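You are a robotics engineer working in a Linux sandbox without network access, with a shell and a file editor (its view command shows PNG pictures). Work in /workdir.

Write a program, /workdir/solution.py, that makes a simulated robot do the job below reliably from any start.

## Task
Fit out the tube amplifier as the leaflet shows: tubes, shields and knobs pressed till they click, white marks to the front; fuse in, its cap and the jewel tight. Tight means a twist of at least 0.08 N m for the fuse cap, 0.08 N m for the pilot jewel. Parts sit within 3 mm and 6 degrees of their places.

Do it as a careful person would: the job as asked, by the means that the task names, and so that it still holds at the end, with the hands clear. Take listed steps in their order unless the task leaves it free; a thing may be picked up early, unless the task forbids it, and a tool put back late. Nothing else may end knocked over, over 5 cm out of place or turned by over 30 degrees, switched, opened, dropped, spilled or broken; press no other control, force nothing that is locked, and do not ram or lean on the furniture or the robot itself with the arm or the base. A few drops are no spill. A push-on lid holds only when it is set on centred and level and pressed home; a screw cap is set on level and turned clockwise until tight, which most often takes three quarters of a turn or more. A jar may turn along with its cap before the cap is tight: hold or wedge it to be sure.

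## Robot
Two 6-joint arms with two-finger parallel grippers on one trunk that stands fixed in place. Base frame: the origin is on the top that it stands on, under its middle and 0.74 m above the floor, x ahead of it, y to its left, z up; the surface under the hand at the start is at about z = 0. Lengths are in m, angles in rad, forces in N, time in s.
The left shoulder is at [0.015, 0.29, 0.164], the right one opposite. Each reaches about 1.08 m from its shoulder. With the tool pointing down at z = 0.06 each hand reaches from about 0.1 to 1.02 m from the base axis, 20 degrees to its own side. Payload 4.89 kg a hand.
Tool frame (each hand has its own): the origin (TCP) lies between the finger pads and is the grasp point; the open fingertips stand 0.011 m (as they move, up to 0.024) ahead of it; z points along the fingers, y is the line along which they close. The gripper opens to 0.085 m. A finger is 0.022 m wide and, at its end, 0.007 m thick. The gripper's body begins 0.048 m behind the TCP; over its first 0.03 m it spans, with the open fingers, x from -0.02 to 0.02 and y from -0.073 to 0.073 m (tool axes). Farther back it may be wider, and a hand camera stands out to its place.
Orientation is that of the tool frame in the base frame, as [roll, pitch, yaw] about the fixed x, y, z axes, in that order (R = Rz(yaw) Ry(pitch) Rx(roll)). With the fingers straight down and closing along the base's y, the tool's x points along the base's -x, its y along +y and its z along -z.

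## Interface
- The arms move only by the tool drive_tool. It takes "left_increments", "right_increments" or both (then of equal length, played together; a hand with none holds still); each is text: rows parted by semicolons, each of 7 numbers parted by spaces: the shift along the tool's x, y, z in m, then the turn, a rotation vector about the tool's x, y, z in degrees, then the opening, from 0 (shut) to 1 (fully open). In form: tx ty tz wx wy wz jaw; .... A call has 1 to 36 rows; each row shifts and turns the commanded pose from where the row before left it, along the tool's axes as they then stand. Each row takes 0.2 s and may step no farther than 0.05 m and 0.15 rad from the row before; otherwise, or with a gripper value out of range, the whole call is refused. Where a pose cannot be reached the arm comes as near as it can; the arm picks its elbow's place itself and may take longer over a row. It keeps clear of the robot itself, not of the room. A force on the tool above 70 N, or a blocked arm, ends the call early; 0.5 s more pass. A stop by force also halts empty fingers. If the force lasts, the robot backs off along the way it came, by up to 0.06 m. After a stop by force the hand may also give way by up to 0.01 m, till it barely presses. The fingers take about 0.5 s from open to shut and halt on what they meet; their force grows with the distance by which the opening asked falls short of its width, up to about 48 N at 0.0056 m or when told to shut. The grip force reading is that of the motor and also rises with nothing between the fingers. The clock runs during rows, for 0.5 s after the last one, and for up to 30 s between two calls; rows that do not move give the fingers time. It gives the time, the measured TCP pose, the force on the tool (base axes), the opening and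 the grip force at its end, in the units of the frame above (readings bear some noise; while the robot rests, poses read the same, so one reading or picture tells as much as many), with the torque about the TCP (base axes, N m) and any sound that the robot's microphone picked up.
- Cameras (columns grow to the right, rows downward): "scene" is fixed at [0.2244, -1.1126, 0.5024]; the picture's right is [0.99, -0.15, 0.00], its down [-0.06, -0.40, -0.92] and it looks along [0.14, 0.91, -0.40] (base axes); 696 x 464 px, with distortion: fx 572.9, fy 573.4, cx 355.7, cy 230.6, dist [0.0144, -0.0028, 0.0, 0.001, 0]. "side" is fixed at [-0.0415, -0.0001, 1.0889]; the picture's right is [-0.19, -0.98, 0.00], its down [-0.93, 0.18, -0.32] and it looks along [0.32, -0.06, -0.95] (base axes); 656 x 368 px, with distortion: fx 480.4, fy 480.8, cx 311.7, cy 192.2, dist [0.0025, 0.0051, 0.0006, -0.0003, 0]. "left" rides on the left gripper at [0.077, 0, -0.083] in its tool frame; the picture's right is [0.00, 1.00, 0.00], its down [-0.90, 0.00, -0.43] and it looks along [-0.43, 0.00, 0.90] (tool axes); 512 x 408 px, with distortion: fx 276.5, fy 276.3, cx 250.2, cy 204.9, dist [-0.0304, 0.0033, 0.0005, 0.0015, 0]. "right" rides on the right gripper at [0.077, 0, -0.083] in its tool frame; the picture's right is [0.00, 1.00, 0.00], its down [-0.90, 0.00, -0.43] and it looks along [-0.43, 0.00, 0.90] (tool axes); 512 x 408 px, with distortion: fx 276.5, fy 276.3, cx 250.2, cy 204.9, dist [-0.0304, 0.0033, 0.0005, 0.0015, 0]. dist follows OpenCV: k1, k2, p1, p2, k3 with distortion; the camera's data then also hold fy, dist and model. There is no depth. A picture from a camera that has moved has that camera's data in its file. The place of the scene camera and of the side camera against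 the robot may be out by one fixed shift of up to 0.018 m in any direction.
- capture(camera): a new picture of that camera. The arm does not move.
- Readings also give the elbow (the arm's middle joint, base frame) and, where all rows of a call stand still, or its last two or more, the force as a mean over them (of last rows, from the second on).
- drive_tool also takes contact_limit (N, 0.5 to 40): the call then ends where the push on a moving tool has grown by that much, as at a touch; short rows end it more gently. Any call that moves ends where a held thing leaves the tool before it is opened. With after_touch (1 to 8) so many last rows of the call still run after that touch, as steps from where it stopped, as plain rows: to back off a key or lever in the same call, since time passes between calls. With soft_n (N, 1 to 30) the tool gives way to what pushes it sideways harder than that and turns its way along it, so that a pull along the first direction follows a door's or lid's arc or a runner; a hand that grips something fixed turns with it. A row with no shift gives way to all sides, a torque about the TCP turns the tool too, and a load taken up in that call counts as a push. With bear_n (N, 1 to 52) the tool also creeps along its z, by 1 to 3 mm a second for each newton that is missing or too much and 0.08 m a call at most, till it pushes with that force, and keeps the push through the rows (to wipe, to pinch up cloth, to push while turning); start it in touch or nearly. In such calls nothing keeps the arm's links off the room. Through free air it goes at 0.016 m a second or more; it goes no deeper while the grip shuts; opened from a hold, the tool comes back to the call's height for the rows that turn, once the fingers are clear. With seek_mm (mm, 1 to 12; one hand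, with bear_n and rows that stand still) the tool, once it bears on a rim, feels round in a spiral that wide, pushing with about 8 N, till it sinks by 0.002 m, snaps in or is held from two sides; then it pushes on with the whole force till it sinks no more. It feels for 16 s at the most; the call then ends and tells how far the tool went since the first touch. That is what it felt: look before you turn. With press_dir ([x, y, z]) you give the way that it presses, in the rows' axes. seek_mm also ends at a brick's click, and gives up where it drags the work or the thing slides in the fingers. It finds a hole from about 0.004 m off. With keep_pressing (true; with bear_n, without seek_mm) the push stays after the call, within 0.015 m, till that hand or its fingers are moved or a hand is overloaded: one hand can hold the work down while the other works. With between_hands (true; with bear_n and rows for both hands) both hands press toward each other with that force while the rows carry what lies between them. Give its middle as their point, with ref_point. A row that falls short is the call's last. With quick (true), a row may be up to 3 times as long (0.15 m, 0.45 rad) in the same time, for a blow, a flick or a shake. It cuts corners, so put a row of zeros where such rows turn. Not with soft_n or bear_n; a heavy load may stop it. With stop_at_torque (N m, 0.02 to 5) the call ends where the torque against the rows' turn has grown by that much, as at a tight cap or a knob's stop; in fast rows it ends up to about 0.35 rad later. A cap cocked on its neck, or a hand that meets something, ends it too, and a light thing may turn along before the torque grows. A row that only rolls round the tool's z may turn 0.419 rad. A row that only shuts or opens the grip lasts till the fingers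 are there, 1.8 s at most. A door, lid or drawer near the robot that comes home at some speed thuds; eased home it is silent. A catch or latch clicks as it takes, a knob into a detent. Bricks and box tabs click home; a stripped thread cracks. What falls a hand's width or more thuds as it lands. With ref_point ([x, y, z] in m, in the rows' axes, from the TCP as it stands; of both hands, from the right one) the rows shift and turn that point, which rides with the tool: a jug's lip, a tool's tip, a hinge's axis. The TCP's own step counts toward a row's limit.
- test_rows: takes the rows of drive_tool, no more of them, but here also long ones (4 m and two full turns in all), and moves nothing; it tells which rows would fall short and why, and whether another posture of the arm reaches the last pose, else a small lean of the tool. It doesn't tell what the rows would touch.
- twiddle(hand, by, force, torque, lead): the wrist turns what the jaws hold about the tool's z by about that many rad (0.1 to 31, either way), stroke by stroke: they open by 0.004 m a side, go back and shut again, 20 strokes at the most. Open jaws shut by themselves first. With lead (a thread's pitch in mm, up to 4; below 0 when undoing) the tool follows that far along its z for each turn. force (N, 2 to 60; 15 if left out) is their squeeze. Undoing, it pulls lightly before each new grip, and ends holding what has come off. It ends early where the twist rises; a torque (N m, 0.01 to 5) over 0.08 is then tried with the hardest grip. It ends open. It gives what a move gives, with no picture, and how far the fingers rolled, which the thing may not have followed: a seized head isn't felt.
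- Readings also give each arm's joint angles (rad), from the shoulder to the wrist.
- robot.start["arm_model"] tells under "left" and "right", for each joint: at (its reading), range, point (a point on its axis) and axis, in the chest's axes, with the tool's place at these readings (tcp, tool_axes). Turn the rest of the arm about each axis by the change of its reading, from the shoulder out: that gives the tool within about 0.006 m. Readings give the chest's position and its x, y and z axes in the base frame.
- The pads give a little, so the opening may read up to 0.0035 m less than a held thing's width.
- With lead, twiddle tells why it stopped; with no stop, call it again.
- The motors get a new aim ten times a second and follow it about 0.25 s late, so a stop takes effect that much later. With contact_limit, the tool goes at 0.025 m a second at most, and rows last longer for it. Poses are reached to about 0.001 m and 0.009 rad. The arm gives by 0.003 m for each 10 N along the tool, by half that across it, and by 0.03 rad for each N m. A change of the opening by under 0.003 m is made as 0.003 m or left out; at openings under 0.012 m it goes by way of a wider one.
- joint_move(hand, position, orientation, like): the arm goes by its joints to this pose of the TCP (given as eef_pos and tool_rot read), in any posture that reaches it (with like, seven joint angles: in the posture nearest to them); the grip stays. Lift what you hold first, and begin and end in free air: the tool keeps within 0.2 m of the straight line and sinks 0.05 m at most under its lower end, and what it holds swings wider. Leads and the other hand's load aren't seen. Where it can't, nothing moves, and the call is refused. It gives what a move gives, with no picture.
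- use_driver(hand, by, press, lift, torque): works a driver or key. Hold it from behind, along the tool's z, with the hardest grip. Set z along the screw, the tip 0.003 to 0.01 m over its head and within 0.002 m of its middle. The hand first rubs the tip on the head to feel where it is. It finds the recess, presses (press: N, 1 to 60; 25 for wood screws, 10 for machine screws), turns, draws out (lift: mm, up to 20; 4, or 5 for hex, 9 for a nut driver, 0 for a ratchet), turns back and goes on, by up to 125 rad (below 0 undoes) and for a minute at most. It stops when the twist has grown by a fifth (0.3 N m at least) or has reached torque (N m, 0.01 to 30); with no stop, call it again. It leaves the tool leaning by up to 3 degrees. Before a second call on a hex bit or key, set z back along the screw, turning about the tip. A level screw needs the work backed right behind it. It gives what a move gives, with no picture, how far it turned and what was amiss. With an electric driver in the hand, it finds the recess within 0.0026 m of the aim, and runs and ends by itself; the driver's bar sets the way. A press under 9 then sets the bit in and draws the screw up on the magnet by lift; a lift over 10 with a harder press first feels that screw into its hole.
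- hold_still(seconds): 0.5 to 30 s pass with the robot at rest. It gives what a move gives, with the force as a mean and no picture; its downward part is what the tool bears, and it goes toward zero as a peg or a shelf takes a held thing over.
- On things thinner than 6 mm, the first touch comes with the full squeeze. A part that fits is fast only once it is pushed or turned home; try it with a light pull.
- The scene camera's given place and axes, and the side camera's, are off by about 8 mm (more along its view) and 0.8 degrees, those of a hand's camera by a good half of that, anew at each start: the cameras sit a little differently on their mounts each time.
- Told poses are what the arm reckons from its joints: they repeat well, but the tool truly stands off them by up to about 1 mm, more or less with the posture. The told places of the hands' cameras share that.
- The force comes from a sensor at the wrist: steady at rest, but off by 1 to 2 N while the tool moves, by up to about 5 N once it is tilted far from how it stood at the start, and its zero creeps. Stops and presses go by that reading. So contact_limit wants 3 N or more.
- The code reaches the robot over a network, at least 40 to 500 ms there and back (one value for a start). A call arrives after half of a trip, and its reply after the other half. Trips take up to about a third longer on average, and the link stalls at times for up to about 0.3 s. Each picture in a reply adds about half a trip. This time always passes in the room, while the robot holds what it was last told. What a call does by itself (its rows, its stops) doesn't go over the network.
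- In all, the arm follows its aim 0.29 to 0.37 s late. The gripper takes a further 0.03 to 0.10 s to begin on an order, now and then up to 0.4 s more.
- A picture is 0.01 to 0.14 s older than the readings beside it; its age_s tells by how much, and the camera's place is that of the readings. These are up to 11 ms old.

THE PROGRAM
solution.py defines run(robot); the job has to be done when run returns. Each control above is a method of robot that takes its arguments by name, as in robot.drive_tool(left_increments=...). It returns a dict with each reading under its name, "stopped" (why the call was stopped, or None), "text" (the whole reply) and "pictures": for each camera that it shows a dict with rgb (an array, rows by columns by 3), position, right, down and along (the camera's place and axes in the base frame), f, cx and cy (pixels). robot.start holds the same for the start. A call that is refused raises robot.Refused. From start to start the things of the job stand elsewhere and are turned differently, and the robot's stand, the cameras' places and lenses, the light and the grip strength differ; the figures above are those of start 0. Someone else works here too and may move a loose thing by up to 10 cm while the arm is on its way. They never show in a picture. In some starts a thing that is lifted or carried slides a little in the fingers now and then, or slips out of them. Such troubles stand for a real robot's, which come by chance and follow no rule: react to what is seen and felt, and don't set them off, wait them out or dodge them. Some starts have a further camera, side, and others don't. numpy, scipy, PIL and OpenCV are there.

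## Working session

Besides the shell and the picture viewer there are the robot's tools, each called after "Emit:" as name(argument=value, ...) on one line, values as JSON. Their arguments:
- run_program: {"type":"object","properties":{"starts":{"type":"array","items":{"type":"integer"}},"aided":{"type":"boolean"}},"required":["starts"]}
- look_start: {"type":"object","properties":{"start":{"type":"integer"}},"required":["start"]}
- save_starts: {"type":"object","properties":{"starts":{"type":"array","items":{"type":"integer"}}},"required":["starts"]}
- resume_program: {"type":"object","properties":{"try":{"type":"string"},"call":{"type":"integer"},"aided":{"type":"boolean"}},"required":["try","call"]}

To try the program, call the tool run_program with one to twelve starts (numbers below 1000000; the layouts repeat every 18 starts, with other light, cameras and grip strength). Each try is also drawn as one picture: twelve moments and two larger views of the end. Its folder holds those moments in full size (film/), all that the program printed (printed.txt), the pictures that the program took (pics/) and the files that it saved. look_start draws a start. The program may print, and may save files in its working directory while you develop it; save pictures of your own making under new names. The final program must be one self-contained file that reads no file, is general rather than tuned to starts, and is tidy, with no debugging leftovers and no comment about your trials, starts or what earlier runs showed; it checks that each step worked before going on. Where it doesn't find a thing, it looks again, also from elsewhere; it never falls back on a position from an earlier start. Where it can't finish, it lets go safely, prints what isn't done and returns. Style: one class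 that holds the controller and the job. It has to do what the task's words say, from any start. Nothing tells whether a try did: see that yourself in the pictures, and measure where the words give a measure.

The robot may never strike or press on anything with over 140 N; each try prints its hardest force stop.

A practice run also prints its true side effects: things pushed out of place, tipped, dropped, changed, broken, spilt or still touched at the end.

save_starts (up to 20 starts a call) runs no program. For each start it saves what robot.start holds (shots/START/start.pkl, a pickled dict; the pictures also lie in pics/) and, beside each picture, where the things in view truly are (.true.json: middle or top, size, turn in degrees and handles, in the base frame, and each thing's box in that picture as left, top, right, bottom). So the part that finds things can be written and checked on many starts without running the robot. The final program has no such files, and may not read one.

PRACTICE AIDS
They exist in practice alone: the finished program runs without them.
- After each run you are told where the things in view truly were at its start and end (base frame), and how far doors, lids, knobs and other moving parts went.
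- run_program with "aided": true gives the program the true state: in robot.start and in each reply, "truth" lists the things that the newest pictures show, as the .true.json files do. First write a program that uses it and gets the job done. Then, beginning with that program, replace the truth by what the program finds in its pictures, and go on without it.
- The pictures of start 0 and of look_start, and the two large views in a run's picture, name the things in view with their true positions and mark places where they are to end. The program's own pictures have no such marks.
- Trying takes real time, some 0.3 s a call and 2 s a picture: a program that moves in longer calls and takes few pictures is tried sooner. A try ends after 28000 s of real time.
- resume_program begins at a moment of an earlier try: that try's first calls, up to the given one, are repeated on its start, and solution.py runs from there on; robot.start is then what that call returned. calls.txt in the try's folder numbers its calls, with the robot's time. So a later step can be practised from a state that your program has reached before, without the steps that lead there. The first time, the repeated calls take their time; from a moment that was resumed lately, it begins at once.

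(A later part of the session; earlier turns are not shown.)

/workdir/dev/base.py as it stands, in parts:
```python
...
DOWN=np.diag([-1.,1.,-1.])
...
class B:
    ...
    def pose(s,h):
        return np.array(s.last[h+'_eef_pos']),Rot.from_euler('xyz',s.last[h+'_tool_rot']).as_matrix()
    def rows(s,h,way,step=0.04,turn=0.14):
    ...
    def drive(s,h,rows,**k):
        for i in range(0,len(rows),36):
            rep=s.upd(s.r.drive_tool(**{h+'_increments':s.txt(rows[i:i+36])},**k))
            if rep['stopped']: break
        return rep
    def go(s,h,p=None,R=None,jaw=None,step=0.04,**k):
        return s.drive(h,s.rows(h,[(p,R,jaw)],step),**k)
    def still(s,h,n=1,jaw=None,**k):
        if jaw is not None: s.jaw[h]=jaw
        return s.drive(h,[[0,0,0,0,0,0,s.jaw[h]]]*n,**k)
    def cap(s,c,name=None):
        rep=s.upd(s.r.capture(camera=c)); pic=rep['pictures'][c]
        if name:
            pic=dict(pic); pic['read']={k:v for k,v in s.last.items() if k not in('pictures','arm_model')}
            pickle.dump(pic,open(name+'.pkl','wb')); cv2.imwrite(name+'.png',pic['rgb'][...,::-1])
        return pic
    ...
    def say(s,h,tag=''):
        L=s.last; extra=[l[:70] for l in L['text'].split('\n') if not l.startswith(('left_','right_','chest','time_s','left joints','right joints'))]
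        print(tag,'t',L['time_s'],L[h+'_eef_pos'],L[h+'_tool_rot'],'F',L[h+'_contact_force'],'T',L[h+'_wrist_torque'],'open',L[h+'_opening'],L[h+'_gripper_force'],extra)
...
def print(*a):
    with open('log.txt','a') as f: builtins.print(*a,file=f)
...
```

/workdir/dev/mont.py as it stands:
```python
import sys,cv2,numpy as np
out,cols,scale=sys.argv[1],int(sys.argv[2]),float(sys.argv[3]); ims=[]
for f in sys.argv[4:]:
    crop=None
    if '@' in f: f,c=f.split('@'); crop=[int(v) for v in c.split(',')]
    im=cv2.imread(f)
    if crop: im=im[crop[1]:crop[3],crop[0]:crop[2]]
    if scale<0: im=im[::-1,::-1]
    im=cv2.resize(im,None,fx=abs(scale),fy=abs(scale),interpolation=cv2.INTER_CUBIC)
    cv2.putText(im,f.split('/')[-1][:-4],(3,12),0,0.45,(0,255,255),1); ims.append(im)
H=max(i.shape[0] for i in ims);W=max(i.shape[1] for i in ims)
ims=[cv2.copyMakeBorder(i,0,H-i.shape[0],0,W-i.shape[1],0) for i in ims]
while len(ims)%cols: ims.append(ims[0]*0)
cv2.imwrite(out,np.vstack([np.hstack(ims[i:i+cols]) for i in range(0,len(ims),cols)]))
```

```bash
cd /workdir; cat $(ls -d runs/* | tail -1)/log.txt | cut -c1-900
```

```text
[0.26, 0.355, 0.08] {'stopped': None, 'text': "left hand would fall short: row 1 (row 1: the arm would meet the robot's body; short by 0.015 m and 0.0 rad; no clear posture reaches the last pose from here; it does with the tool turned by [-0.192, 0.192, 0.0] rad about the base axes)", 'left hand would fall short': "row 1 (row 1: the arm would meet the robot's body; short by 0.015 m and 0.0 rad; no clear posture reaches the last pose from here; it does with the tool turned by [-0.192, 0.192, 0.0] rad about the base axes)", 'truth': [{'name': 'rectifier tube', 'centre': [0.26, 0.355, 0.052], 'size': [0.033, 0.033, 0.076], 'yaw': -40.0, 'tilt': 0, 'foot_top_z':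 [0.015, 0.09]}, {'name': 'power tube', 'centre': [0.39, 0.355, 0.06], 'size': [0.033, 0.033, 0.092], 'yaw': -150.0, 'tilt': 0, 'foot_top_z': [0.015, 0.106]}, {'name': 'power tube', 'centre': [0.325, 0.355, 0.06], 'size': [0.033, 0.03
[0.26, 0.355, 0.08] {'stopped': None, 'text': "left hand would fall short: row 1 (row 1: the arm would meet the robot's body; short by 0.009 m and 0.035 rad; no clear posture reaches the last pose from here; it does with the tool turned by [-0.192, 0.175, 0.0] rad about the base axes)", 'left hand would fall short': "row 1 (row 1: the arm would meet the robot's body; short by 0.009 m and 0.035 rad; no clear posture reaches the last pose from here; it does with the tool turned by [-0.192, 0.175, 0.0] rad about the base axes)", 'truth': [{'name': 'rectifier tube', 'centre': [0.26, 0.355, 0.052], 'size': [0.033, 0.033, 0.076], 'yaw': -40.0, 'tilt': 0, 'foot_top_z': [0.015, 0.09]}, {'name': 'power tube', 'centre': [0.39, 0.355, 0.06], 'size': [0.033, 0.033, 0.092], 'yaw': -150.0, 'tilt': 0, 'foot_top_z': [0.015, 0.106]}, {'name': 'power tube', 'centre': [0.325, 0.355, 0.06], 'size': [0.033, 
[0.26, 0.355, 0.08] {'stopped': None, 'text': 'every row is in reach', 'every row is in reach': '', 'truth': [{'name': 'rectifier tube', 'centre': [0.26, 0.355, 0.052], 'size': [0.033, 0.033, 0.076], 'yaw': -40.0, 'tilt': 0, 'foot_top_z': [0.015, 0.09]}, {'name': 'power tube', 'centre': [0.39, 0.355, 0.06], 'size': [0.033, 0.033, 0.092], 'yaw': -150.0, 'tilt': 0, 'foot_top_z': [0.015, 0.106]}, {'name': 'power tube', 'centre': [0.325, 0.355, 0.06], 'size': [0.033, 0.033, 0.092], 'yaw': -65.0, 'tilt': 0, 'foot_top_z': [0.015, 0.106]}, {'name': 'preamp tube', 'centre': [0.39, 0.285, 0.04], 'size': [0.021, 0.021, 0.056], 'yaw': -90.0, 'tilt': 0, 'foot_top_z': [0.012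, 0.068]}, {'name': 'tube shield', 'centre': [0.425, -0.175, 0.04], 'size': [0.03, 0.03, 0.055], 'yaw': -90.0, 'tilt': 0, 'foot_top_z': [0.012, 0.067]}, {'name': 'preamp tube', 'centre': [0.325, 0.285, 0.04], 'size': [0.021, 0.021
[0.195, 0.285, 0.06] {'stopped': None, 'text': "left hand would fall short: row 1 (row 1: the arm would meet the robot's body; short by 0.059 m and 0.0 rad; no clear posture reaches the last pose from here; it does with the tool turned by [0.192, 0.192, 0.0] rad about the base axes)", 'left hand would fall short': "row 1 (row 1: the arm would meet the robot's body; short by 0.059 m and 0.0 rad; no clear posture reaches the last pose from here; it does with the tool turned by [0.192, 0.192, 0.0] rad about the base axes)", 'truth': [{'name': 'rectifier tube', 'centre': [0.26, 0.355, 0.052], 'size': [0.033, 0.033, 0.076], 'yaw': -40.0, 'tilt': 0, 'foot_top_z': [0.015, 0.09]}, {'name': 'power tube', 'centre': [0.39, 0.355, 0.06], 'size': [0.033, 0.033, 0.092], 'yaw': -150.0, 'tilt': 0, 'foot_top_z': [0.015, 0.106]}, {'name': 'power tube', 'centre': [0.325, 0.355, 0.06], 'size': [0.033, 0.033
[0.195, 0.285, 0.06] {'stopped': None, 'text': 'every row is in reach', 'every row is in reach': '', 'truth': [{'name': 'rectifier tube', 'centre': [0.26, 0.355, 0.052], 'size': [0.033, 0.033, 0.076], 'yaw': -40.0, 'tilt': 0, 'foot_top_z': [0.015, 0.09]}, {'name': 'power tube', 'centre': [0.39, 0.355, 0.06], 'size': [0.033, 0.033, 0.092], 'yaw': -150.0, 'tilt': 0, 'foot_top_z': [0.015, 0.106]}, {'name': 'power tube', 'centre': [0.325, 0.355, 0.06], 'size': [0.033, 0.033, 0.092], 'yaw': -65.0, 'tilt': 0, 'foot_top_z': [0.015, 0.106]}, {'name': 'preamp tube', 'centre': [0.39, 0.285, 0.04], 'size': [0.021, 0.021, 0.056], 'yaw': -90.0, 'tilt': 0, 'foot_top_z': [0.012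, 0.068]}, {'name': 'tube shield', 'centre': [0.425, -0.175, 0.04], 'size': [0.03, 0.03, 0.055], 'yaw': -90.0, 'tilt': 0, 'foot_top_z': [0.012, 0.067]}, {'name': 'preamp tube', 'centre': [0.325, 0.285, 0.04], 'size': [0.021, 0.02
time_s: 16.2
left_eef_pos: [0.2593, 0.3551, 0.1158]
left_tool_rot: [-3.14, -0.003, 3.141]
left_contact_force: [-0.4, 0.1, 0.6]
left_wrist_torque: [-0.02, -0.06, 0.01]
left_opening: 0.0511
left_gripper_force: 0.1
left_joint angles: [-0.379, -0.853, 0.0, 2.642, 1.785, 1.571, -0.379]
left_elbow: [-0.235, 0.2949, 0.4439]
left hand out of reach, approached as far as the arm can: row 3 (row 3: the arm would meet the robot's body; short by 0.006 m and 0.0 rad)
right_eef_pos: [0.4506, -0.6203, 0.3803]
right_tool_rot: [3.141, 0.0, -3.142]
right_contact_force: [0.2, 0.4, 0.0]
right_wrist_torque: [-0.05, 0.05, -0.02]
right_opening: 0.0851
right_gripper_force: 0.0
right_joint angles: [-0.784, -0.169, 0.0, 1.641, 1.47, 1.571, -0.784]
right_elbow: [0.0139, -0.3642, 0.5832]
left joints allow a turn about the tool's z of: [2.618, 0.0]
chest position: [0.0001, 0.0, 0.1639]
chest axes: [[1.0, 0.0, 0.0], [0.0, 1.0, 0.0], [0.0, 0.0, 1.0]]
time_s: 17.6
left_eef_pos: [0.2593, 0.3551, 0.1158]
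left_tool_rot: [-3.14, -0.003, 3.141]
left_contact_force: [-0.5, 0.3, 0.7]
left_wrist_torque: [-0.03, -0.07, 0.01]
left_opening: 0.0511
left_gripper_force: 0.0
left_joint angles: [-0.379, -0.855, 0.0, 2.644, 1.785, 1.571, -0.379]
left_elbow: [-0.2349, 0.295, 0.4431]
left hand out of reach, approached as far as the arm can: row 1 (row 1: the arm would meet the robot's body; short by 0.036 m and 0.0 rad)
right_eef_pos: [0.4507, -0.6203, 0.3802]
right_tool_rot: [3.141, 0.0, -3.142]
right_contact_force: [-0.1, 0.5, 0.5]
right_wrist_torque: [-0.07, 0.0, -0.02]
right_opening: 0.0851
right_gripper_force: 0.0
right_joint angles: [-0.784, -0.169, 0.0, 1.641, 1.47, 1.571, -0.784]
right_elbow: [0.0139, -0.3642, 0.5832]
left joints allow a turn about the tool's z of: [2.618, 0.0]
chest position: [0.0001, 0.0, 0.1639]
chest axes: [[1.0, 0.0, 0.0], [0.0, 1.0, 0.0], [0.0, 0.0, 1.0]]
```

```bash
cd /workdir
cat > dev/e12.py <<'EOF'
def run(robot):
    b=B(robot); T0=robot.start['truth']
    o=np.array([t for t in T0 if t['name']=='rectifier tube'][0]['centre'])*[1,1,0]
    A=o+[0.05,-0.305,0]; Z=0.22; print('o',o,list(robot.start['pictures']))
    def near(name,c):
        ts=[t for t in b.last['truth'] if t['name']==name]
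        return min(ts,key=lambda t:np.linalg.norm(np.subtract(t['centre'],c))) if ts else None
    def park(h):
        sg=1 if h=='left' else -1; p,R=b.pose(h); b.drive(h,b.rows(h,[([p[0],p[1],0.38],DOWN,1),([0.45,sg*0.62,0.38],DOWN,1)]))
    park('left'); park('right'); h='left'; R=DOWN
    jobs=[('power tube',o+[.065,0,.06],.035,.03),('power tube',o+[.13,0,.06],.035,.03)]+[('preamp tube',o+[.065*k,-.07,.04],.022,.021) for k in range(3)]
    def over(c,z,jaw=None):
        p,_=b.pose(h); return b.drive(h,b.rows(h,[([p[0],p[1],Z],None,None),([c[0],c[1],Z],R,jaw),([c[0],c[1],z],R,None)]))
    n=0; bad=set()
    for rep in range(6):
      for j,(name,c,dz,w) in enumerate(jobs):
        if j in bad: continue
        over(c,c[2]+dz+0.05,(w+0.02)/0.085); b.go(h,c+[0,0,dz],R,step=0.012); b.still(h,1,0); p0=b.pose(h)[0]; w0=b.last[h+'_opening']
        if w0<w-0.004:
            b.say(h,' MISSED '+name); b.still(h,2,0.6); b.go(h,c+[0,0,0.15],R); b.cap(h,'missed%d'%n); print([(t['name'],t['centre'],t['tilt']) for t in b.last['truth']]); bad.add(j); continue
        b.cap(h); t0=near(name,c); n+=1; lost=False
        for tag,q in (('up',None),('out',A+[0,-0.05,0]),('back',c)):
            r=b.go(h,c+[0,0,dz+0.035],R,step=0.01) if q is None else over(q,Z)
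            if r['stopped'] or b.last[h+'_opening']<w-0.004:
                b.say(h,' STOP %d '%n+name+' '+tag); print([l for l in r['text'].split('\n') if not l.startswith(('left_','right_','chest'))]); b.still(h,5); b.cap('scene','lost%d'%n); b.cap(h,'losth%d'%n)
                print([(t['name'],t['centre'],t['tilt']) for t in b.last['truth'] if t['name']==name]); lost=True; break
            if abs(b.last[h+'_opening']-w0)>0.00015: print('  opening',tag,w0,b.last[h+'_opening']); w0=b.last[h+'_opening']
        if lost: b.still(h,2,0.6); bad.add(j); continue
        b.cap(h); t=near(name,b.pose(h)[0]); d=(np.array(t['centre'])-b.pose(h)[0]-(np.array(t0['centre'])-p0))*1000
        if abs(d).max()>1.6 or abs(t['yaw']-t0['yaw'])>2 or t['tilt']>1: print(n,name,'t',b.last['time_s'],'shift',d.round(1),'yaw',t['yaw']-t0['yaw'],'tilt',t['tilt'])
        q=c-d/1000*(abs(d).max()>1.6)
        b.go(h,q+[0,0,dz+0.025],R,step=0.03); b.go(h,q+[0,0,dz-0.003],R,step=0.005,contact_limit=4); b.still(h,2,(w+0.012)/0.085); b.go(h,c+[0,0,dz+0.05],R)
    print('carries',n)
EOF
cat dev/base.py dev/e12.py > solution.py
```

```text
(no output)
```

Emit:
run_program(starts=[4,5,11,26,27,30,32,33], aided=true)

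```text
start 4: the program ran to its end; ended at 595 s after 362 calls; force stops 0; side effects: none; picture: runs/018_start4/film.png
truly, at the start (base frame, m): rectifier tube middle [0.31, 0.255, 0.052], turned -40.0 degrees; power tube middle [0.44, 0.255, 0.06], turned -150.0 degrees; power tube middle [0.375, 0.255, 0.06], turned -65.0 degrees; preamp tube middle [0.44, 0.185, 0.04], turned -90.0 degrees; tube shield middle [0.475, -0.275, 0.04], turned -90.0 degrees; preamp tube middle [0.375, 0.185, 0.04], turned -90.0 degrees; tube shield middle [0.409, -0.275, 0.04], turned -90.0 degrees; preamp tube middle [0.31, 0.185, 0.04], turned -90.0 degrees; tube shield middle [0.343, -0.275, 0.04], turned -90.0 degrees; fuse cap middle [0.504, -0.389, 0.025], turned -123.0 degrees; pilot jewel middle [0.38, -0.394, 0.023], turned -1.0 degrees; amplifier knob middle [0.275, -0.275, 0.022], turned -55.0 degrees; amplifier knob middle [0.36, -0.35, 0.022], turned -140.0 degrees; amplifier knob middle [0.299, -0.35, 0.022], turned -20.0 degrees; amplifier knob middle [0.238, -0.35, 0.022], turned -110.0 degrees; amplifier leaflet middle [0.635, -0.44, 0.133], turned -90.0 degrees
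truly, at the end (base frame, m): rectifier tube middle [0.31, 0.255, 0.052], turned -40.0 degrees; power tube middle [0.442, 0.255, 0.06], turned -153.0 degrees; power tube middle [0.376, 0.254, 0.06], turned -64.0 degrees; preamp tube middle [0.439, 0.185, 0.04], turned -82.0 degrees; tube shield middle [0.475, -0.275, 0.04], turned -90.0 degrees; preamp tube middle [0.375, 0.185, 0.04], turned -78.0 degrees; tube shield middle [0.409, -0.275, 0.04], turned -90.0 degrees; preamp tube middle [0.31, 0.185, 0.04], turned -77.0 degrees; tube shield middle [0.343, -0.275, 0.04], turned -90.0 degrees; fuse cap middle [0.504, -0.389, 0.025], turned -123.0 degrees; pilot jewel middle [0.38, -0.394, 0.023], turned -1.0 degrees; amplifier knob middle [0.275, -0.275, 0.022], turned -55.0 degrees; amplifier knob middle [0.36, -0.35, 0.022], turned -140.0 degrees; amplifier knob middle [0.299, -0.35, 0.022], turned -20.0 degrees; amplifier knob middle [0.238, -0.35, 0.022], turned -110.0 degrees; amplifier project board middle [0.365, -0.05, 0.015], turned -90.0 degrees

start 5: the program ran to its end; ended at 619 s after 362 calls; force stops 0; side effects: none; picture: runs/018_start5/film.png
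truly, at the start (base frame, m): rectifier tube middle [0.26, 0.305, 0.052], turned -40.0 degrees; power tube middle [0.39, 0.305, 0.06], turned -150.0 degrees; power tube middle [0.325, 0.305, 0.06], turned -65.0 degrees; preamp tube middle [0.39, 0.235, 0.04], turned -90.0 degrees; tube shield middle [0.425, -0.225, 0.04], turned -90.0 degrees; preamp tube middle [0.325, 0.235, 0.04], turned -90.0 degrees; tube shield middle [0.359, -0.225, 0.04], turned -90.0 degrees; preamp tube middle [0.26, 0.235, 0.04], turned -90.0 degrees; tube shield middle [0.293, -0.225, 0.04], turned -90.0 degrees; fuse cap middle [0.443, -0.348, 0.025], turned 88.0 degrees; pilot jewel middle [0.369, -0.282, 0.023], turned -64.0 degrees; amplifier knob middle [0.212, -0.211, 0.022], turned -52.0 degrees; amplifier knob middle [0.31, -0.3, 0.022], turned -140.0 degrees; amplifier knob middle [0.249, -0.3, 0.022], turned -20.0 degrees; amplifier knob middle [0.188, -0.3, 0.022], turned -110.0 degrees; amplifier leaflet middle [0.585, -0.39, 0.133], turned -90.0 degrees
truly, at the end (base frame, m): rectifier tube middle [0.26, 0.305, 0.052], turned -40.0 degrees; power tube middle [0.391, 0.304, 0.06], turned -151.0 degrees; power tube middle [0.326, 0.305, 0.06], turned -63.0 degrees; preamp tube middle [0.389, 0.235, 0.04], turned -82.0 degrees; tube shield middle [0.425, -0.225, 0.04], turned -90.0 degrees; preamp tube middle [0.324, 0.235, 0.04], turned -78.0 degrees; tube shield middle [0.359, -0.225, 0.04], turned -90.0 degrees; preamp tube middle [0.259, 0.235, 0.04], turned -101.0 degrees; tube shield middle [0.293, -0.225, 0.04], turned -90.0 degrees; fuse cap middle [0.443, -0.348, 0.025], turned 88.0 degrees; pilot jewel middle [0.369, -0.282, 0.023], turned -64.0 degrees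; amplifier knob middle [0.212, -0.211, 0.022], turned -52.0 degrees; amplifier knob middle [0.31, -0.3, 0.022], turned -140.0 degrees; amplifier knob middle [0.249, -0.3, 0.022], turned -20.0 degrees; amplifier knob middle [0.188, -0.3, 0.022], turned -110.0 degrees; amplifier project board middle [0.315, 0.0, 0.015], turned -90.0 degrees

start 11: the program ran to its end; ended at 569 s after 362 calls; force stops 0; side effects: none; picture: runs/018_start11/film.png
truly, at the start (base frame, m): rectifier tube middle [0.26, 0.305, 0.052], turned -40.0 degrees; power tube middle [0.39, 0.305, 0.06], turned -150.0 degrees; power tube middle [0.325, 0.305, 0.06], turned -65.0 degrees; preamp tube middle [0.39, 0.235, 0.04], turned -90.0 degrees; tube shield middle [0.425, -0.225, 0.04], turned -90.0 degrees; preamp tube middle [0.325, 0.235, 0.04], turned -90.0 degrees; tube shield middle [0.359, -0.225, 0.04], turned -90.0 degrees; preamp tube middle [0.26, 0.235, 0.04], turned -90.0 degrees; tube shield middle [0.293, -0.225, 0.04], turned -90.0 degrees; fuse cap middle [0.453, -0.338, 0.025], turned 100.0 degrees; pilot jewel middle [0.398, -0.415, 0.01], turned -5.0 degrees; amplifier knob middle [0.24, -0.22, 0.022], turned 13.0 degrees; amplifier knob middle [0.31, -0.3, 0.022], turned -140.0 degrees; amplifier knob middle [0.249, -0.3, 0.022], turned -20.0 degrees; amplifier knob middle [0.188, -0.3, 0.022], turned -110.0 degrees; amplifier leaflet middle [0.585, -0.39, 0.133], turned -90.0 degrees
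truly, at the end (base frame, m): rectifier tube middle [0.26, 0.305, 0.052], turned -40.0 degrees; power tube middle [0.39, 0.304, 0.06], turned -153.0 degrees; power tube middle [0.326, 0.305, 0.06], turned -63.0 degrees; preamp tube middle [0.391, 0.235, 0.04], turned -99.0 degrees; tube shield middle [0.425, -0.225, 0.04], turned -90.0 degrees; preamp tube middle [0.325, 0.235, 0.04], turned -105.0 degrees; tube shield middle [0.359, -0.225, 0.04], turned -90.0 degrees; preamp tube middle [0.259, 0.234, 0.04], turned -102.0 degrees; tube shield middle [0.293, -0.225, 0.04], turned -90.0 degrees; fuse cap middle [0.453, -0.338, 0.025], turned 100.0 degrees; pilot jewel middle [0.398, -0.415, 0.01], turned -5.0 degrees; amplifier knob middle [0.24, -0.22, 0.022], turned 13.0 degrees; amplifier knob middle [0.31, -0.3, 0.022], turned -140.0 degrees; amplifier knob middle [0.249, -0.3, 0.022], turned -20.0 degrees; amplifier knob middle [0.188, -0.3, 0.022], turned -110.0 degrees; amplifier project board middle [0.315, 0.0, 0.015], turned -90.0 degrees

start 26: the program ran to its end; ended at 691 s after 362 calls; force stops 0; side effects: none; picture: runs/018_start26/film.png
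truly, at the start (base frame, m): glass fuse middle [0.245, 0.185, 0.028], turned -90.0 degrees; rectifier tube middle [0.31, 0.255, 0.052], turned -40.0 degrees; power tube middle [0.44, 0.255, 0.06], turned -150.0 degrees; power tube middle [0.375, 0.255, 0.06], turned -65.0 degrees; preamp tube middle [0.44, 0.185, 0.04], turned -90.0 degrees; tube shield middle [0.475, -0.275, 0.04], turned -90.0 degrees; preamp tube middle [0.375, 0.185, 0.04], turned -90.0 degrees; tube shield middle [0.409, -0.275, 0.04], turned -90.0 degrees; preamp tube middle [0.31, 0.185, 0.04], turned -90.0 degrees; tube shield middle [0.343, -0.275, 0.04], turned -90.0 degrees; fuse cap middle [0.363, -0.395, 0.025], turned 18.0 degrees; pilot jewel middle [0.403, -0.459, 0.01], turned 3.0 degrees; amplifier knob middle [0.267, -0.256, 0.022], turned 29.0 degrees; amplifier knob middle [0.36, -0.35, 0.022], turned -140.0 degrees; amplifier knob middle [0.299, -0.35, 0.022], turned -20.0 degrees; amplifier knob middle [0.236, -0.362, 0.022], turned -38.0 degrees
truly, at the end (base frame, m): rectifier tube middle [0.31, 0.255, 0.052], turned -40.0 degrees; power tube middle [0.44, 0.255, 0.06], turned -154.0 degrees; power tube middle [0.375, 0.254, 0.06], turned -62.0 degrees; preamp tube middle [0.44, 0.185, 0.04], turned -75.0 degrees; tube shield middle [0.475, -0.275, 0.04], turned -90.0 degrees; preamp tube middle [0.375, 0.185, 0.04], turned -74.0 degrees; tube shield middle [0.409, -0.275, 0.04], turned -90.0 degrees; preamp tube middle [0.309, 0.185, 0.04], turned -78.0 degrees; tube shield middle [0.343, -0.275, 0.04], turned -90.0 degrees; fuse cap middle [0.363, -0.395, 0.025], turned 18.0 degrees; pilot jewel middle [0.403, -0.459, 0.01], turned 3.0 degrees; amplifier knob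 middle [0.267, -0.256, 0.022], turned 29.0 degrees; amplifier knob middle [0.36, -0.35, 0.022], turned -140.0 degrees; amplifier knob middle [0.299, -0.35, 0.022], turned -20.0 degrees; amplifier knob middle [0.236, -0.362, 0.022], turned -38.0 degrees; amplifier project board middle [0.365, -0.05, 0.015], turned -90.0 degrees

start 27: the program ran to its end; ended at 483 s after 308 calls; force stops 0; side effects: none; picture: runs/018_start27/film.png
truly, at the start (base frame, m): rectifier tube middle [0.26, 0.305, 0.052], turned -40.0 degrees; power tube middle [0.39, 0.305, 0.06], turned -150.0 degrees; power tube middle [0.325, 0.305, 0.06], turned -65.0 degrees; preamp tube middle [0.39, 0.235, 0.04], turned -90.0 degrees; tube shield middle [0.425, -0.225, 0.04], turned -90.0 degrees; preamp tube middle [0.325, 0.235, 0.04], turned -90.0 degrees; tube shield middle [0.359, -0.225, 0.04], turned -90.0 degrees; preamp tube middle [0.26, 0.235, 0.04], turned -90.0 degrees; tube shield middle [0.301, -0.232, 0.027], turned -42.0 degrees; fuse cap middle [0.414, -0.265, 0.025], turned -179.0 degrees; pilot jewel middle [0.377, -0.394, 0.011], turned 31.0 degrees; amplifier knob middle [0.225, -0.225, 0.022], turned -55.0 degrees; amplifier knob middle [0.31, -0.3, 0.022], turned -140.0 degrees; amplifier knob middle [0.249, -0.3, 0.022], turned -20.0 degrees; amplifier knob middle [0.188, -0.3, 0.022], turned -110.0 degrees; amplifier leaflet middle [0.585, -0.39, 0.133], turned -90.0 degrees
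truly, at the end (base frame, m): rectifier tube middle [0.26, 0.305, 0.052], turned -40.0 degrees; power tube middle [0.39, 0.305, 0.06], turned -153.0 degrees; power tube middle [0.347, 0.39, 0.016], turned 81.0 degrees; preamp tube middle [0.39, 0.234, 0.04], turned -90.0 degrees; tube shield middle [0.425, -0.225, 0.04], turned -90.0 degrees; preamp tube middle [0.325, 0.235, 0.04], turned -90.0 degrees; tube shield middle [0.359, -0.225, 0.04], turned -90.0 degrees; preamp tube middle [0.259, 0.235, 0.04], turned -90.0 degrees; tube shield middle [0.308, -0.225, 0.027], turned 47.0 degrees; fuse cap middle [0.414, -0.265, 0.025], turned -179.0 degrees; pilot jewel middle [0.377, -0.394, 0.011], turned 31.0 degrees; amplifier knob middle [0.225, -0.225, 0.022], turned -55.0 degrees; amplifier knob middle [0.31, -0.3, 0.022], turned -140.0 degrees; amplifier knob middle [0.249, -0.3, 0.022], turned -20.0 degrees; amplifier knob middle [0.188, -0.3, 0.022], turned -110.0 degrees; amplifier project board middle [0.315, 0.0, 0.015], turned -90.0 degrees

start 30: the program ran to its end; ended at 536 s after 320 calls; force stops 0; side effects: none; picture: runs/018_start30/film.png
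truly, at the start (base frame, m): glass fuse middle [0.245, 0.335, 0.028], turned -90.0 degrees; rectifier tube middle [0.31, 0.405, 0.052], turned -40.0 degrees; power tube middle [0.44, 0.405, 0.06], turned -150.0 degrees; power tube middle [0.375, 0.405, 0.06], turned -65.0 degrees; preamp tube middle [0.44, 0.335, 0.04], turned -90.0 degrees; tube shield middle [0.492, -0.144, 0.027], turned 73.0 degrees; preamp tube middle [0.375, 0.335, 0.04], turned -90.0 degrees; tube shield middle [0.409, -0.125, 0.04], turned -90.0 degrees; preamp tube middle [0.31, 0.335, 0.04], turned -90.0 degrees; tube shield middle [0.343, -0.125, 0.04], turned -90.0 degrees; fuse cap middle [0.512, -0.233, 0.025], turned 124.0 degrees; pilot jewel middle [0.44, -0.306, 0.01], turned 168.0 degrees; amplifier knob middle [0.275, -0.125, 0.022], turned -55.0 degrees; amplifier knob middle [0.374, -0.191, 0.022], turned -111.0 degrees; amplifier knob middle [0.299, -0.2, 0.022], turned -20.0 degrees; amplifier knob middle [0.238, -0.2, 0.022], turned -110.0 degrees
truly, at the end (base frame, m): rectifier tube middle [0.31, 0.405, 0.052], turned -40.0 degrees; power tube middle [0.438, 0.405, 0.06], turned -151.0 degrees; power tube middle [0.394, 0.489, 0.016], turned 77.0 degrees; preamp tube middle [0.441, 0.335, 0.04], turned -89.0 degrees; tube shield middle [0.503, -0.147, 0.027], turned -16.0 degrees; preamp tube middle [0.375, 0.336, 0.04], turned -90.0 degrees; tube shield middle [0.409, -0.125, 0.04], turned -90.0 degrees; preamp tube middle [0.31, 0.335, 0.04], turned -90.0 degrees; tube shield middle [0.343, -0.125, 0.04], turned -90.0 degrees; fuse cap middle [0.512, -0.233, 0.025], turned 124.0 degrees; pilot jewel middle [0.44, -0.306, 0.01], turned 168.0 degrees; amplifier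 knob middle [0.275, -0.125, 0.022], turned -55.0 degrees; amplifier knob middle [0.374, -0.191, 0.022], turned -111.0 degrees; amplifier knob middle [0.299, -0.2, 0.022], turned -20.0 degrees; amplifier knob middle [0.238, -0.2, 0.022], turned -110.0 degrees; amplifier project board middle [0.365, 0.1, 0.015], turned -90.0 degrees

start 32: the program ran to its end; ended at 585 s after 362 calls; force stops 0; side effects: none; picture: runs/018_start32/film.png
truly, at the start (base frame, m): rectifier tube middle [0.26, 0.305, 0.052], turned -40.0 degrees; power tube middle [0.39, 0.305, 0.06], turned -150.0 degrees; power tube middle [0.325, 0.305, 0.06], turned -65.0 degrees; preamp tube middle [0.39, 0.235, 0.04], turned -90.0 degrees; tube shield middle [0.425, -0.225, 0.04], turned -90.0 degrees; preamp tube middle [0.325, 0.235, 0.04], turned -90.0 degrees; tube shield middle [0.359, -0.225, 0.04], turned -90.0 degrees; preamp tube middle [0.26, 0.235, 0.04], turned -90.0 degrees; tube shield middle [0.287, -0.238, 0.027], turned -85.0 degrees; fuse cap middle [0.367, -0.3, 0.025], turned -90.0 degrees; pilot jewel middle [0.381, -0.344, 0.023], turned 37.0 degrees; amplifier knob middle [0.225, -0.225, 0.022], turned -55.0 degrees; amplifier knob middle [0.31, -0.3, 0.022], turned -140.0 degrees; amplifier knob middle [0.249, -0.3, 0.022], turned -20.0 degrees; amplifier knob middle [0.188, -0.3, 0.022], turned -110.0 degrees; amplifier leaflet middle [0.585, -0.39, 0.133], turned -90.0 degrees
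truly, at the end (base frame, m): rectifier tube middle [0.26, 0.305, 0.052], turned -40.0 degrees; power tube middle [0.39, 0.305, 0.06], turned -154.0 degrees; power tube middle [0.33, 0.369, 0.016], turned 96.0 degrees; preamp tube middle [0.391, 0.234, 0.04], turned -76.0 degrees; tube shield middle [0.425, -0.225, 0.04], turned -90.0 degrees; preamp tube middle [0.326, 0.235, 0.04], turned -88.0 degrees; tube shield middle [0.359, -0.225, 0.04], turned -90.0 degrees; preamp tube middle [0.259, 0.234, 0.04], turned -78.0 degrees; tube shield middle [0.298, -0.237, 0.027], turned 4.0 degrees; fuse cap middle [0.367, -0.3, 0.025], turned -90.0 degrees; pilot jewel middle [0.381, -0.344, 0.023], turned 37.0 degrees; amplifier knob middle [0.225, -0.225, 0.022], turned -55.0 degrees; amplifier knob middle [0.31, -0.3, 0.022], turned -140.0 degrees; amplifier knob middle [0.249, -0.3, 0.022], turned -20.0 degrees; amplifier knob middle [0.188, -0.3, 0.022], turned -110.0 degrees; amplifier project board middle [0.315, 0.0, 0.015], turned -90.0 degrees

start 33: the program ran to its end; ended at 624 s after 362 calls; force stops 0; side effects: none; picture: runs/018_start33/film.png
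truly, at the start (base frame, m): rectifier tube middle [0.31, 0.405, 0.052], turned -40.0 degrees; power tube middle [0.44, 0.405, 0.06], turned -150.0 degrees; power tube middle [0.375, 0.405, 0.06], turned -65.0 degrees; preamp tube middle [0.44, 0.335, 0.04], turned -90.0 degrees; tube shield middle [0.475, -0.125, 0.04], turned -90.0 degrees; preamp tube middle [0.375, 0.335, 0.04], turned -90.0 degrees; tube shield middle [0.412, -0.138, 0.027], turned -86.0 degrees; preamp tube middle [0.31, 0.335, 0.04], turned -90.0 degrees; tube shield middle [0.329, -0.136, 0.027], turned 89.0 degrees; fuse cap middle [0.437, -0.228, 0.025], turned -67.0 degrees; pilot jewel middle [0.388, -0.296, 0.01], turned 80.0 degrees; amplifier knob middle [0.275, -0.125, 0.022], turned -55.0 degrees; amplifier knob middle [0.36, -0.2, 0.022], turned -140.0 degrees; amplifier knob middle [0.299, -0.2, 0.022], turned -20.0 degrees; amplifier knob middle [0.238, -0.2, 0.022], turned -110.0 degrees; amplifier leaflet middle [0.635, -0.29, 0.133], turned -90.0 degrees
truly, at the end (base frame, m): rectifier tube middle [0.31, 0.405, 0.052], turned -40.0 degrees; power tube middle [0.44, 0.406, 0.06], turned -151.0 degrees; power tube middle [0.374, 0.405, 0.06], turned -64.0 degrees; preamp tube middle [0.439, 0.335, 0.04], turned -91.0 degrees; tube shield middle [0.475, -0.125, 0.04], turned -90.0 degrees; preamp tube middle [0.374, 0.336, 0.04], turned -89.0 degrees; tube shield middle [0.423, -0.138, 0.027], turned 3.0 degrees; preamp tube middle [0.31, 0.335, 0.04], turned -90.0 degrees; tube shield middle [0.34, -0.136, 0.027], turned 0.0 degrees; fuse cap middle [0.437, -0.228, 0.025], turned -67.0 degrees; pilot jewel middle [0.388, -0.296, 0.01], turned 80.0 degrees; amplifier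 knob middle [0.275, -0.125, 0.022], turned -55.0 degrees; amplifier knob middle [0.36, -0.2, 0.022], turned -140.0 degrees; amplifier knob middle [0.299, -0.2, 0.022], turned -20.0 degrees; amplifier knob middle [0.238, -0.2, 0.022], turned -110.0 degrees; amplifier project board middle [0.365, 0.1, 0.015], turned -90.0 degrees
```

```bash
cd /workdir; for r in $(ls -d runs/018*); do echo == $r; cat $r/log.txt | cut -c1-400 ; done
```

```text
== runs/018_start11
o [0.26  0.305 0.   ] ['scene', 'right', 'left', 'side']
6 power tube t 115.4 shift [-0.2 -0.6 -3.6] yaw 1.0 tilt 0
16 power tube t 301.7 shift [ 0.2 -0.4 -2.2] yaw 0.0 tilt 0
  opening out 0.0208 0.0205
18 preamp tube t 338.8 shift [ 0.2 -0.5  0.4] yaw -14.0 tilt 0
  opening out 0.0208 0.0205
19 preamp tube t 357.3 shift [-0.1  0.   0.2] yaw -16.0 tilt 0
23 preamp tube t 433.2 shift [-0.1  0.3 -1.1] yaw 3.0 tilt 0
27 power tube t 508.0 shift [ 0.3  0.4 -2.6] yaw -1.0 tilt 1
carries 30
== runs/018_start26
o [0.31  0.255 0.   ] ['scene', 'right', 'left', 'side']
7 power tube t 159.9 shift [-0.3 -0.8 -3. ] yaw -3.0 tilt 0
11 power tube t 250.2 shift [ 0.1 -0.3 -4.1] yaw 2.0 tilt 0
12 power tube t 273.3 shift [ 0.7  0.2 -2.5] yaw 1.0 tilt 0
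  opening out 0.0207 0.0204
20 preamp tube t 455.4 shift [-0.2  0.1  0.5] yaw 15.0 tilt 0
  opening out 0.0207 0.0204
23 preamp tube t 524.0 shift [-0.1 -0.2  0. ] yaw 11.0 tilt 0
29 preamp tube t 660.6 shift [-0.1 -0.7  1. ] yaw 16.0 tilt 0
carries 30
== runs/018_start27
o [0.26  0.305 0.   ] ['scene', 'right', 'left', 'side']
 MISSED power tube t 106.1 [0.3255, 0.305, 0.0949] [3.14, 0.0, 3.141] F [0.6, 0.1, 0.2] T [-0.01, 0.08, 0.02] open 0.0 37.6 []
[('glass fuse', [0.195, 0.235, 0.028], 0), ('rectifier tube', [0.26, 0.305, 0.052], 0), ('power tube', [0.391, 0.304, 0.06], 0), ('power tube', [0.347, 0.39, 0.016], 92), ('preamp tube', [0.39, 0.234, 0.04], 0), ('tube shield', [0.425, -0.225, 0.04], 0), ('preamp tube', [0.325, 0.235, 0.04], 0), ('tube shield', [0.359, -0.225, 0.04], 0), ('preamp tube', [0.259, 0.234, 0.04], 0), ('tube shield', [0
carries 25
== runs/018_start30
o [0.31  0.405 0.   ] ['scene', 'right', 'left', 'side']
 MISSED power tube t 212.7 [0.3754, 0.4046, 0.0947] [3.135, 0.007, 3.135] F [-0.2, 0.4, 0.3] T [-0.05, -0.04, -0.01] open 0.0 39.1 []
[('glass fuse', [0.245, 0.335, 0.028], 0), ('rectifier tube', [0.31, 0.405, 0.052], 0), ('power tube', [0.44, 0.406, 0.06], 0), ('power tube', [0.394, 0.489, 0.016], 92), ('preamp tube', [0.44, 0.335, 0.04], 0), ('tube shield', [0.503, -0.147, 0.027], 90), ('preamp tube', [0.375, 0.335, 0.04], 0), ('tube shield', [0.409, -0.125, 0.04], 0), ('preamp tube', [0.31, 0.335, 0.04], 0), ('tube shield', [
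carries 26
== runs/018_start32
o [0.26  0.305 0.   ] ['scene', 'right', 'left', 'side']
  opening out 0.0209 0.0203
3 preamp tube t 60.2 shift [-0.4 -0.1  1.1] yaw 10.0 tilt 0
8 preamp tube t 156.2 shift [-0.3  0.1 -2.7] yaw 0.0 tilt 0
11 power tube t 213.8 shift [ 0.4  0.9 -3.8] yaw 1.0 tilt 0
22 power tube t 424.9 shift [ 0.3  0.  -3.4] yaw -1.0 tilt 0
  opening back 0.0209 0.0203
30 preamp tube t 578.5 shift [-0.4 -0.7 -0.3] yaw 13.0 tilt 0
carries 30
== runs/018_start33
o [0.31  0.405 0.   ] ['scene', 'right', 'left', 'side']
carries 30
== runs/018_start4
o [0.31  0.255 0.   ] ['scene', 'right', 'left', 'side']
7 power tube t 139.7 shift [-0.6  0.1 -2.1] yaw -3.0 tilt 0
  opening back 0.0208 0.0205
18 preamp tube t 355.1 shift [ 0.  -0.5 -0.2] yaw 13.0 tilt 0
  opening back 0.0208 0.0205
24 preamp tube t 470.9 shift [ 0.4  0.6 -1.9] yaw 10.0 tilt 0
carries 30
== runs/018_start5
o [0.26  0.305 0.   ] ['scene', 'right', 'left', 'side']
  opening out 0.0209 0.0205
3 preamp tube t 62.7 shift [ 0.2 -0.2  0.7] yaw -10.0 tilt 0
5 preamp tube t 102.8 shift [-0.1  0.2  0.9] yaw 18.0 tilt 0
  opening out 0.0209 0.0205
9 preamp tube t 185.3 shift [ 0.7 -0.1  0.4] yaw 14.0 tilt 0
11 power tube t 226.5 shift [-0.5  0.1 -7.5] yaw 1.0 tilt 0
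21 power tube t 429.3 shift [ 0.2 -0.3 -2.3] yaw 0.0 tilt 0
24 preamp tube t 490.0 shift [-0.2  0.3 -1.8] yaw -1.0 tilt 0
carries 30
```

```bash
cd /workdir
ls runs/018_start27/pics | grep png | head -20 | tr '\n' ' '; cd runs/018_start27/pics; f=$(ls *_left.png | sed -n 4,12p); python3 ../../../dev/mont.py /tmp/m.png 5 -0.75 $f ../missed5.png; cd /workdir;  r=runs/004_start7; python3 dev/mont.py /tmp/m2.png 4 0.95 $r/hand_front.png $r/hand_front40.png $r/hand_front0.png $r/hand_side.png
```

```text
000_left.png 000_right.png 000_scene.png 000_side.png 008_left.png 013_left.png 023_left.png 028_left.png 038_left.png 043_left.png 053_left.png 058_left.png 068_left.png 073_left.png 085_left.png 090_left.png 095_left.png 105_left.png 110_left.png 119_left.png 
```

View /tmp/m.png

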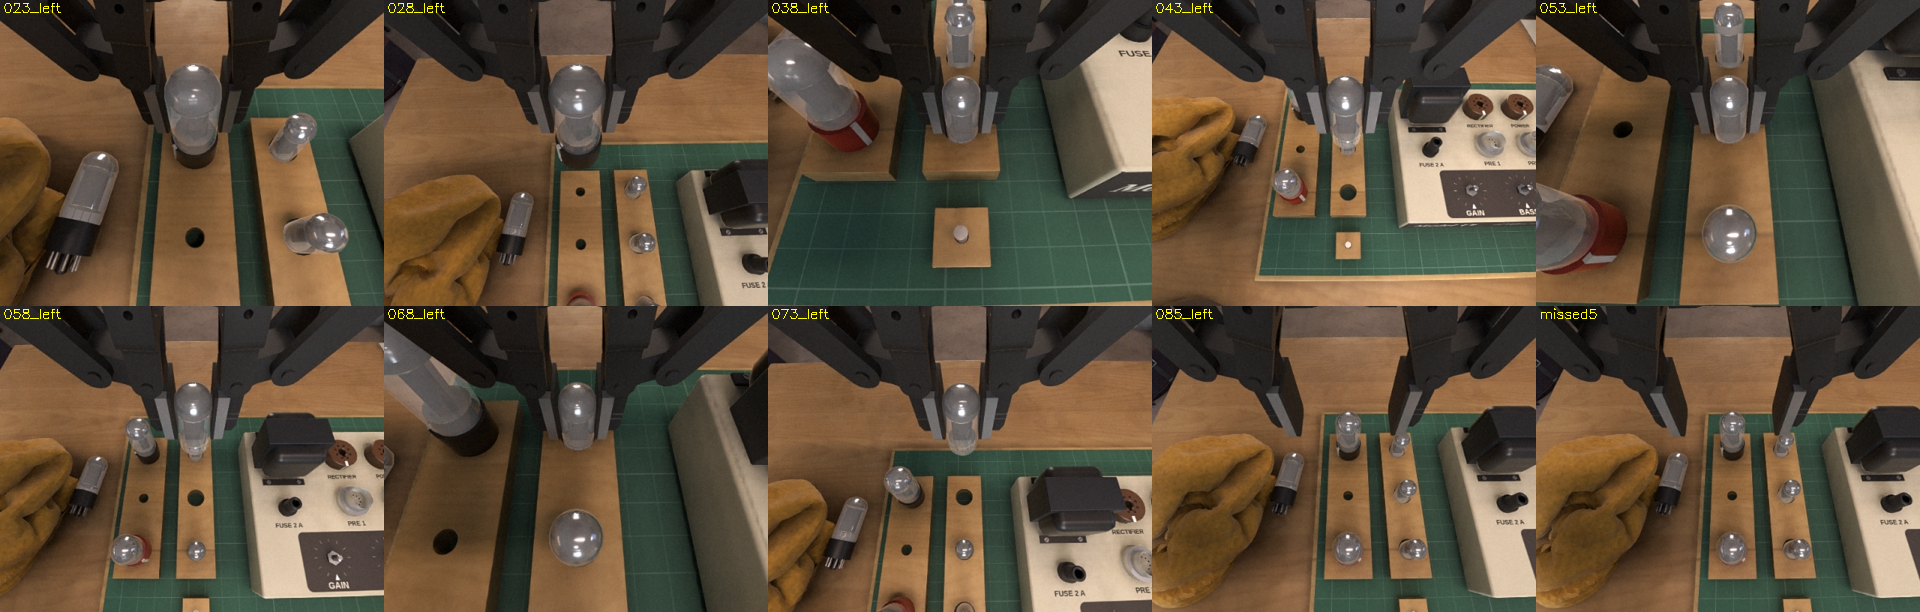

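View /tmp/m2.png

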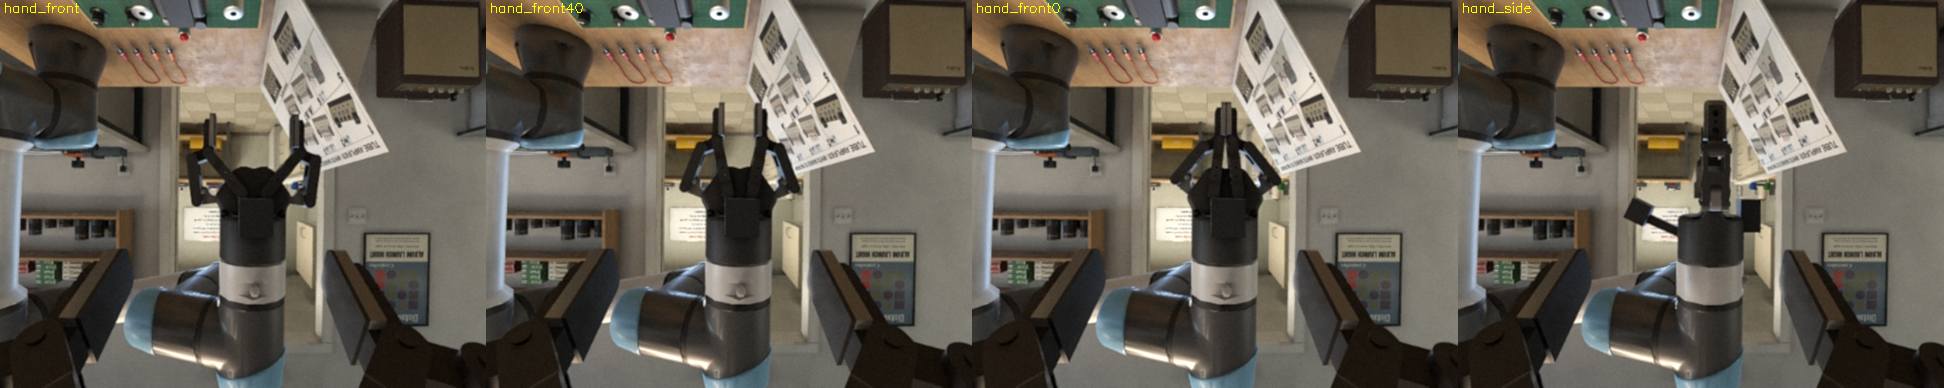

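```bash
cd /workdir; for s in 27 33; do awk '{printf "%s:%.1f%s ", $1, $2-p, substr($4,1,1); p=$2}' runs/018_start$s/calls.txt | cut -c1-420; echo; done; python3 - <<'EOF'
import json
for n in ('008','013','023'):
    d=json.load(open(f'/workdir/runs/018_start27/pics/{n}_left.json')); print(n,{k:d[k] for k in d if k in('position','time_s','age_s')})
EOF
ls runs/018_start27/film; r=runs/004_start7; python3 dev/mont.py /tmp/m2.png 4 3 $r/hand_front.png@190,90,350,300 $r/hand_front40.png@190,90,350,300 $r/hand_front0.png@190,90,350,300 $r/hand_side.png@170,90,330,300; grep -n hand_ -B3 -A3 dev/e2.py | cut -c1-220
```

```text
1:3.0d 2:2.8d 3:3.7d 4:1.7d 5:1.6d 6:0.0c 7:1.5d 8:3.3d 9:2.8d 10:0.0c 11:1.5d 12:1.7d 13:1.2d 14:0.8d 15:1.9d 16:1.6d 17:1.7d 18:0.0c 19:1.5d 20:3.6d 21:3.0d 22:0.0c 23:1.5d 24:2.1d 25:1.3d 26:1.0d 27:2.4d 28:1.7d 29:1.6d 30:0.1c 31:1.5d 32:3.2d 33:2.7d 34:0.0c 35:1.7d 36:2.1d 37:1.2d 38:1.1d 39:2.2d 40:1.7d 41:1.0d 42:0.1c 43:1.4d 44:3.3d 45:2.6d 46:0.1c 47:1.7d 48:2.0d 49:1.3d 50:1.0d 51:2.3d 52:1.6d 53:1.1d 54:0.

1:2.0d 2:4.4d 3:3.2d 4:1.8d 5:1.8d 6:0.2c 7:1.7d 8:3.4d 9:3.0d 10:0.2c 11:1.6d 12:2.2d 13:1.4d 14:1.2d 15:2.0d 16:1.8d 17:1.4d 18:0.1c 19:1.7d 20:3.6d 21:3.2d 22:0.2c 23:1.7d 24:2.2d 25:1.4d 26:1.2d 27:2.6d 28:1.8d 29:1.8d 30:0.2c 31:1.6d 32:3.4d 33:2.8d 34:0.2c 35:1.9d 36:2.3d 37:1.3d 38:1.2d 39:2.4d 40:1.8d 41:1.4d 42:0.1c 43:1.7d 44:3.4d 45:2.8d 46:0.2c 47:1.8d 48:2.2d 49:1.4d 50:1.2d 51:2.4d 52:1.8d 53:1.1d 54:0.

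008 {'position': [0.2469, 0.3053, 0.1782], 'age_s': 0.021}
013 {'position': [0.2458, 0.3049, 0.3027], 'age_s': 0.036}
023 {'position': [0.3109, 0.305, 0.178], 'age_s': 0.034}
00_0s.png
01_24s.png
02_49s.png
03_74s.png
04_99s.png
05_125s.png
06_167s.png
07_210s.png
08_261s.png
09_325s.png
10_406s.png
11_483s.png
12-        b.go(h,[0.40,sg*0.55,0.38],DOWN)
13-    b.go('right',[0.45,-0.15,0.25],DOWN)
14-    p,R=b.pose('right')
15:    b.aim('left',p+[-0.02,0,0.08],0.3,rz(-90)@ry(-64.6)@DOWN,'hand_side')
16:    b.go('right',None,rz(90)@DOWN); b.cap('left','hand_front')
17:    b.still('right',1,0.4); b.cap('left','hand_front40')
18:    b.still('right',1,0.0); b.cap('left','hand_front0');b.cap('right','shut'); b.say('right')
19-    print(robot.test_rows(right_increments='0 0 0.1 0 0 0 0; 0.9 0 0 0 0 0 0'))
20-    print(robot.test_rows(right_increments='0 0 0.1 0 0 0 0'))
21-    print(robot.test_rows(right_increments='-0.3 0 0 0 0 0 0'))
```

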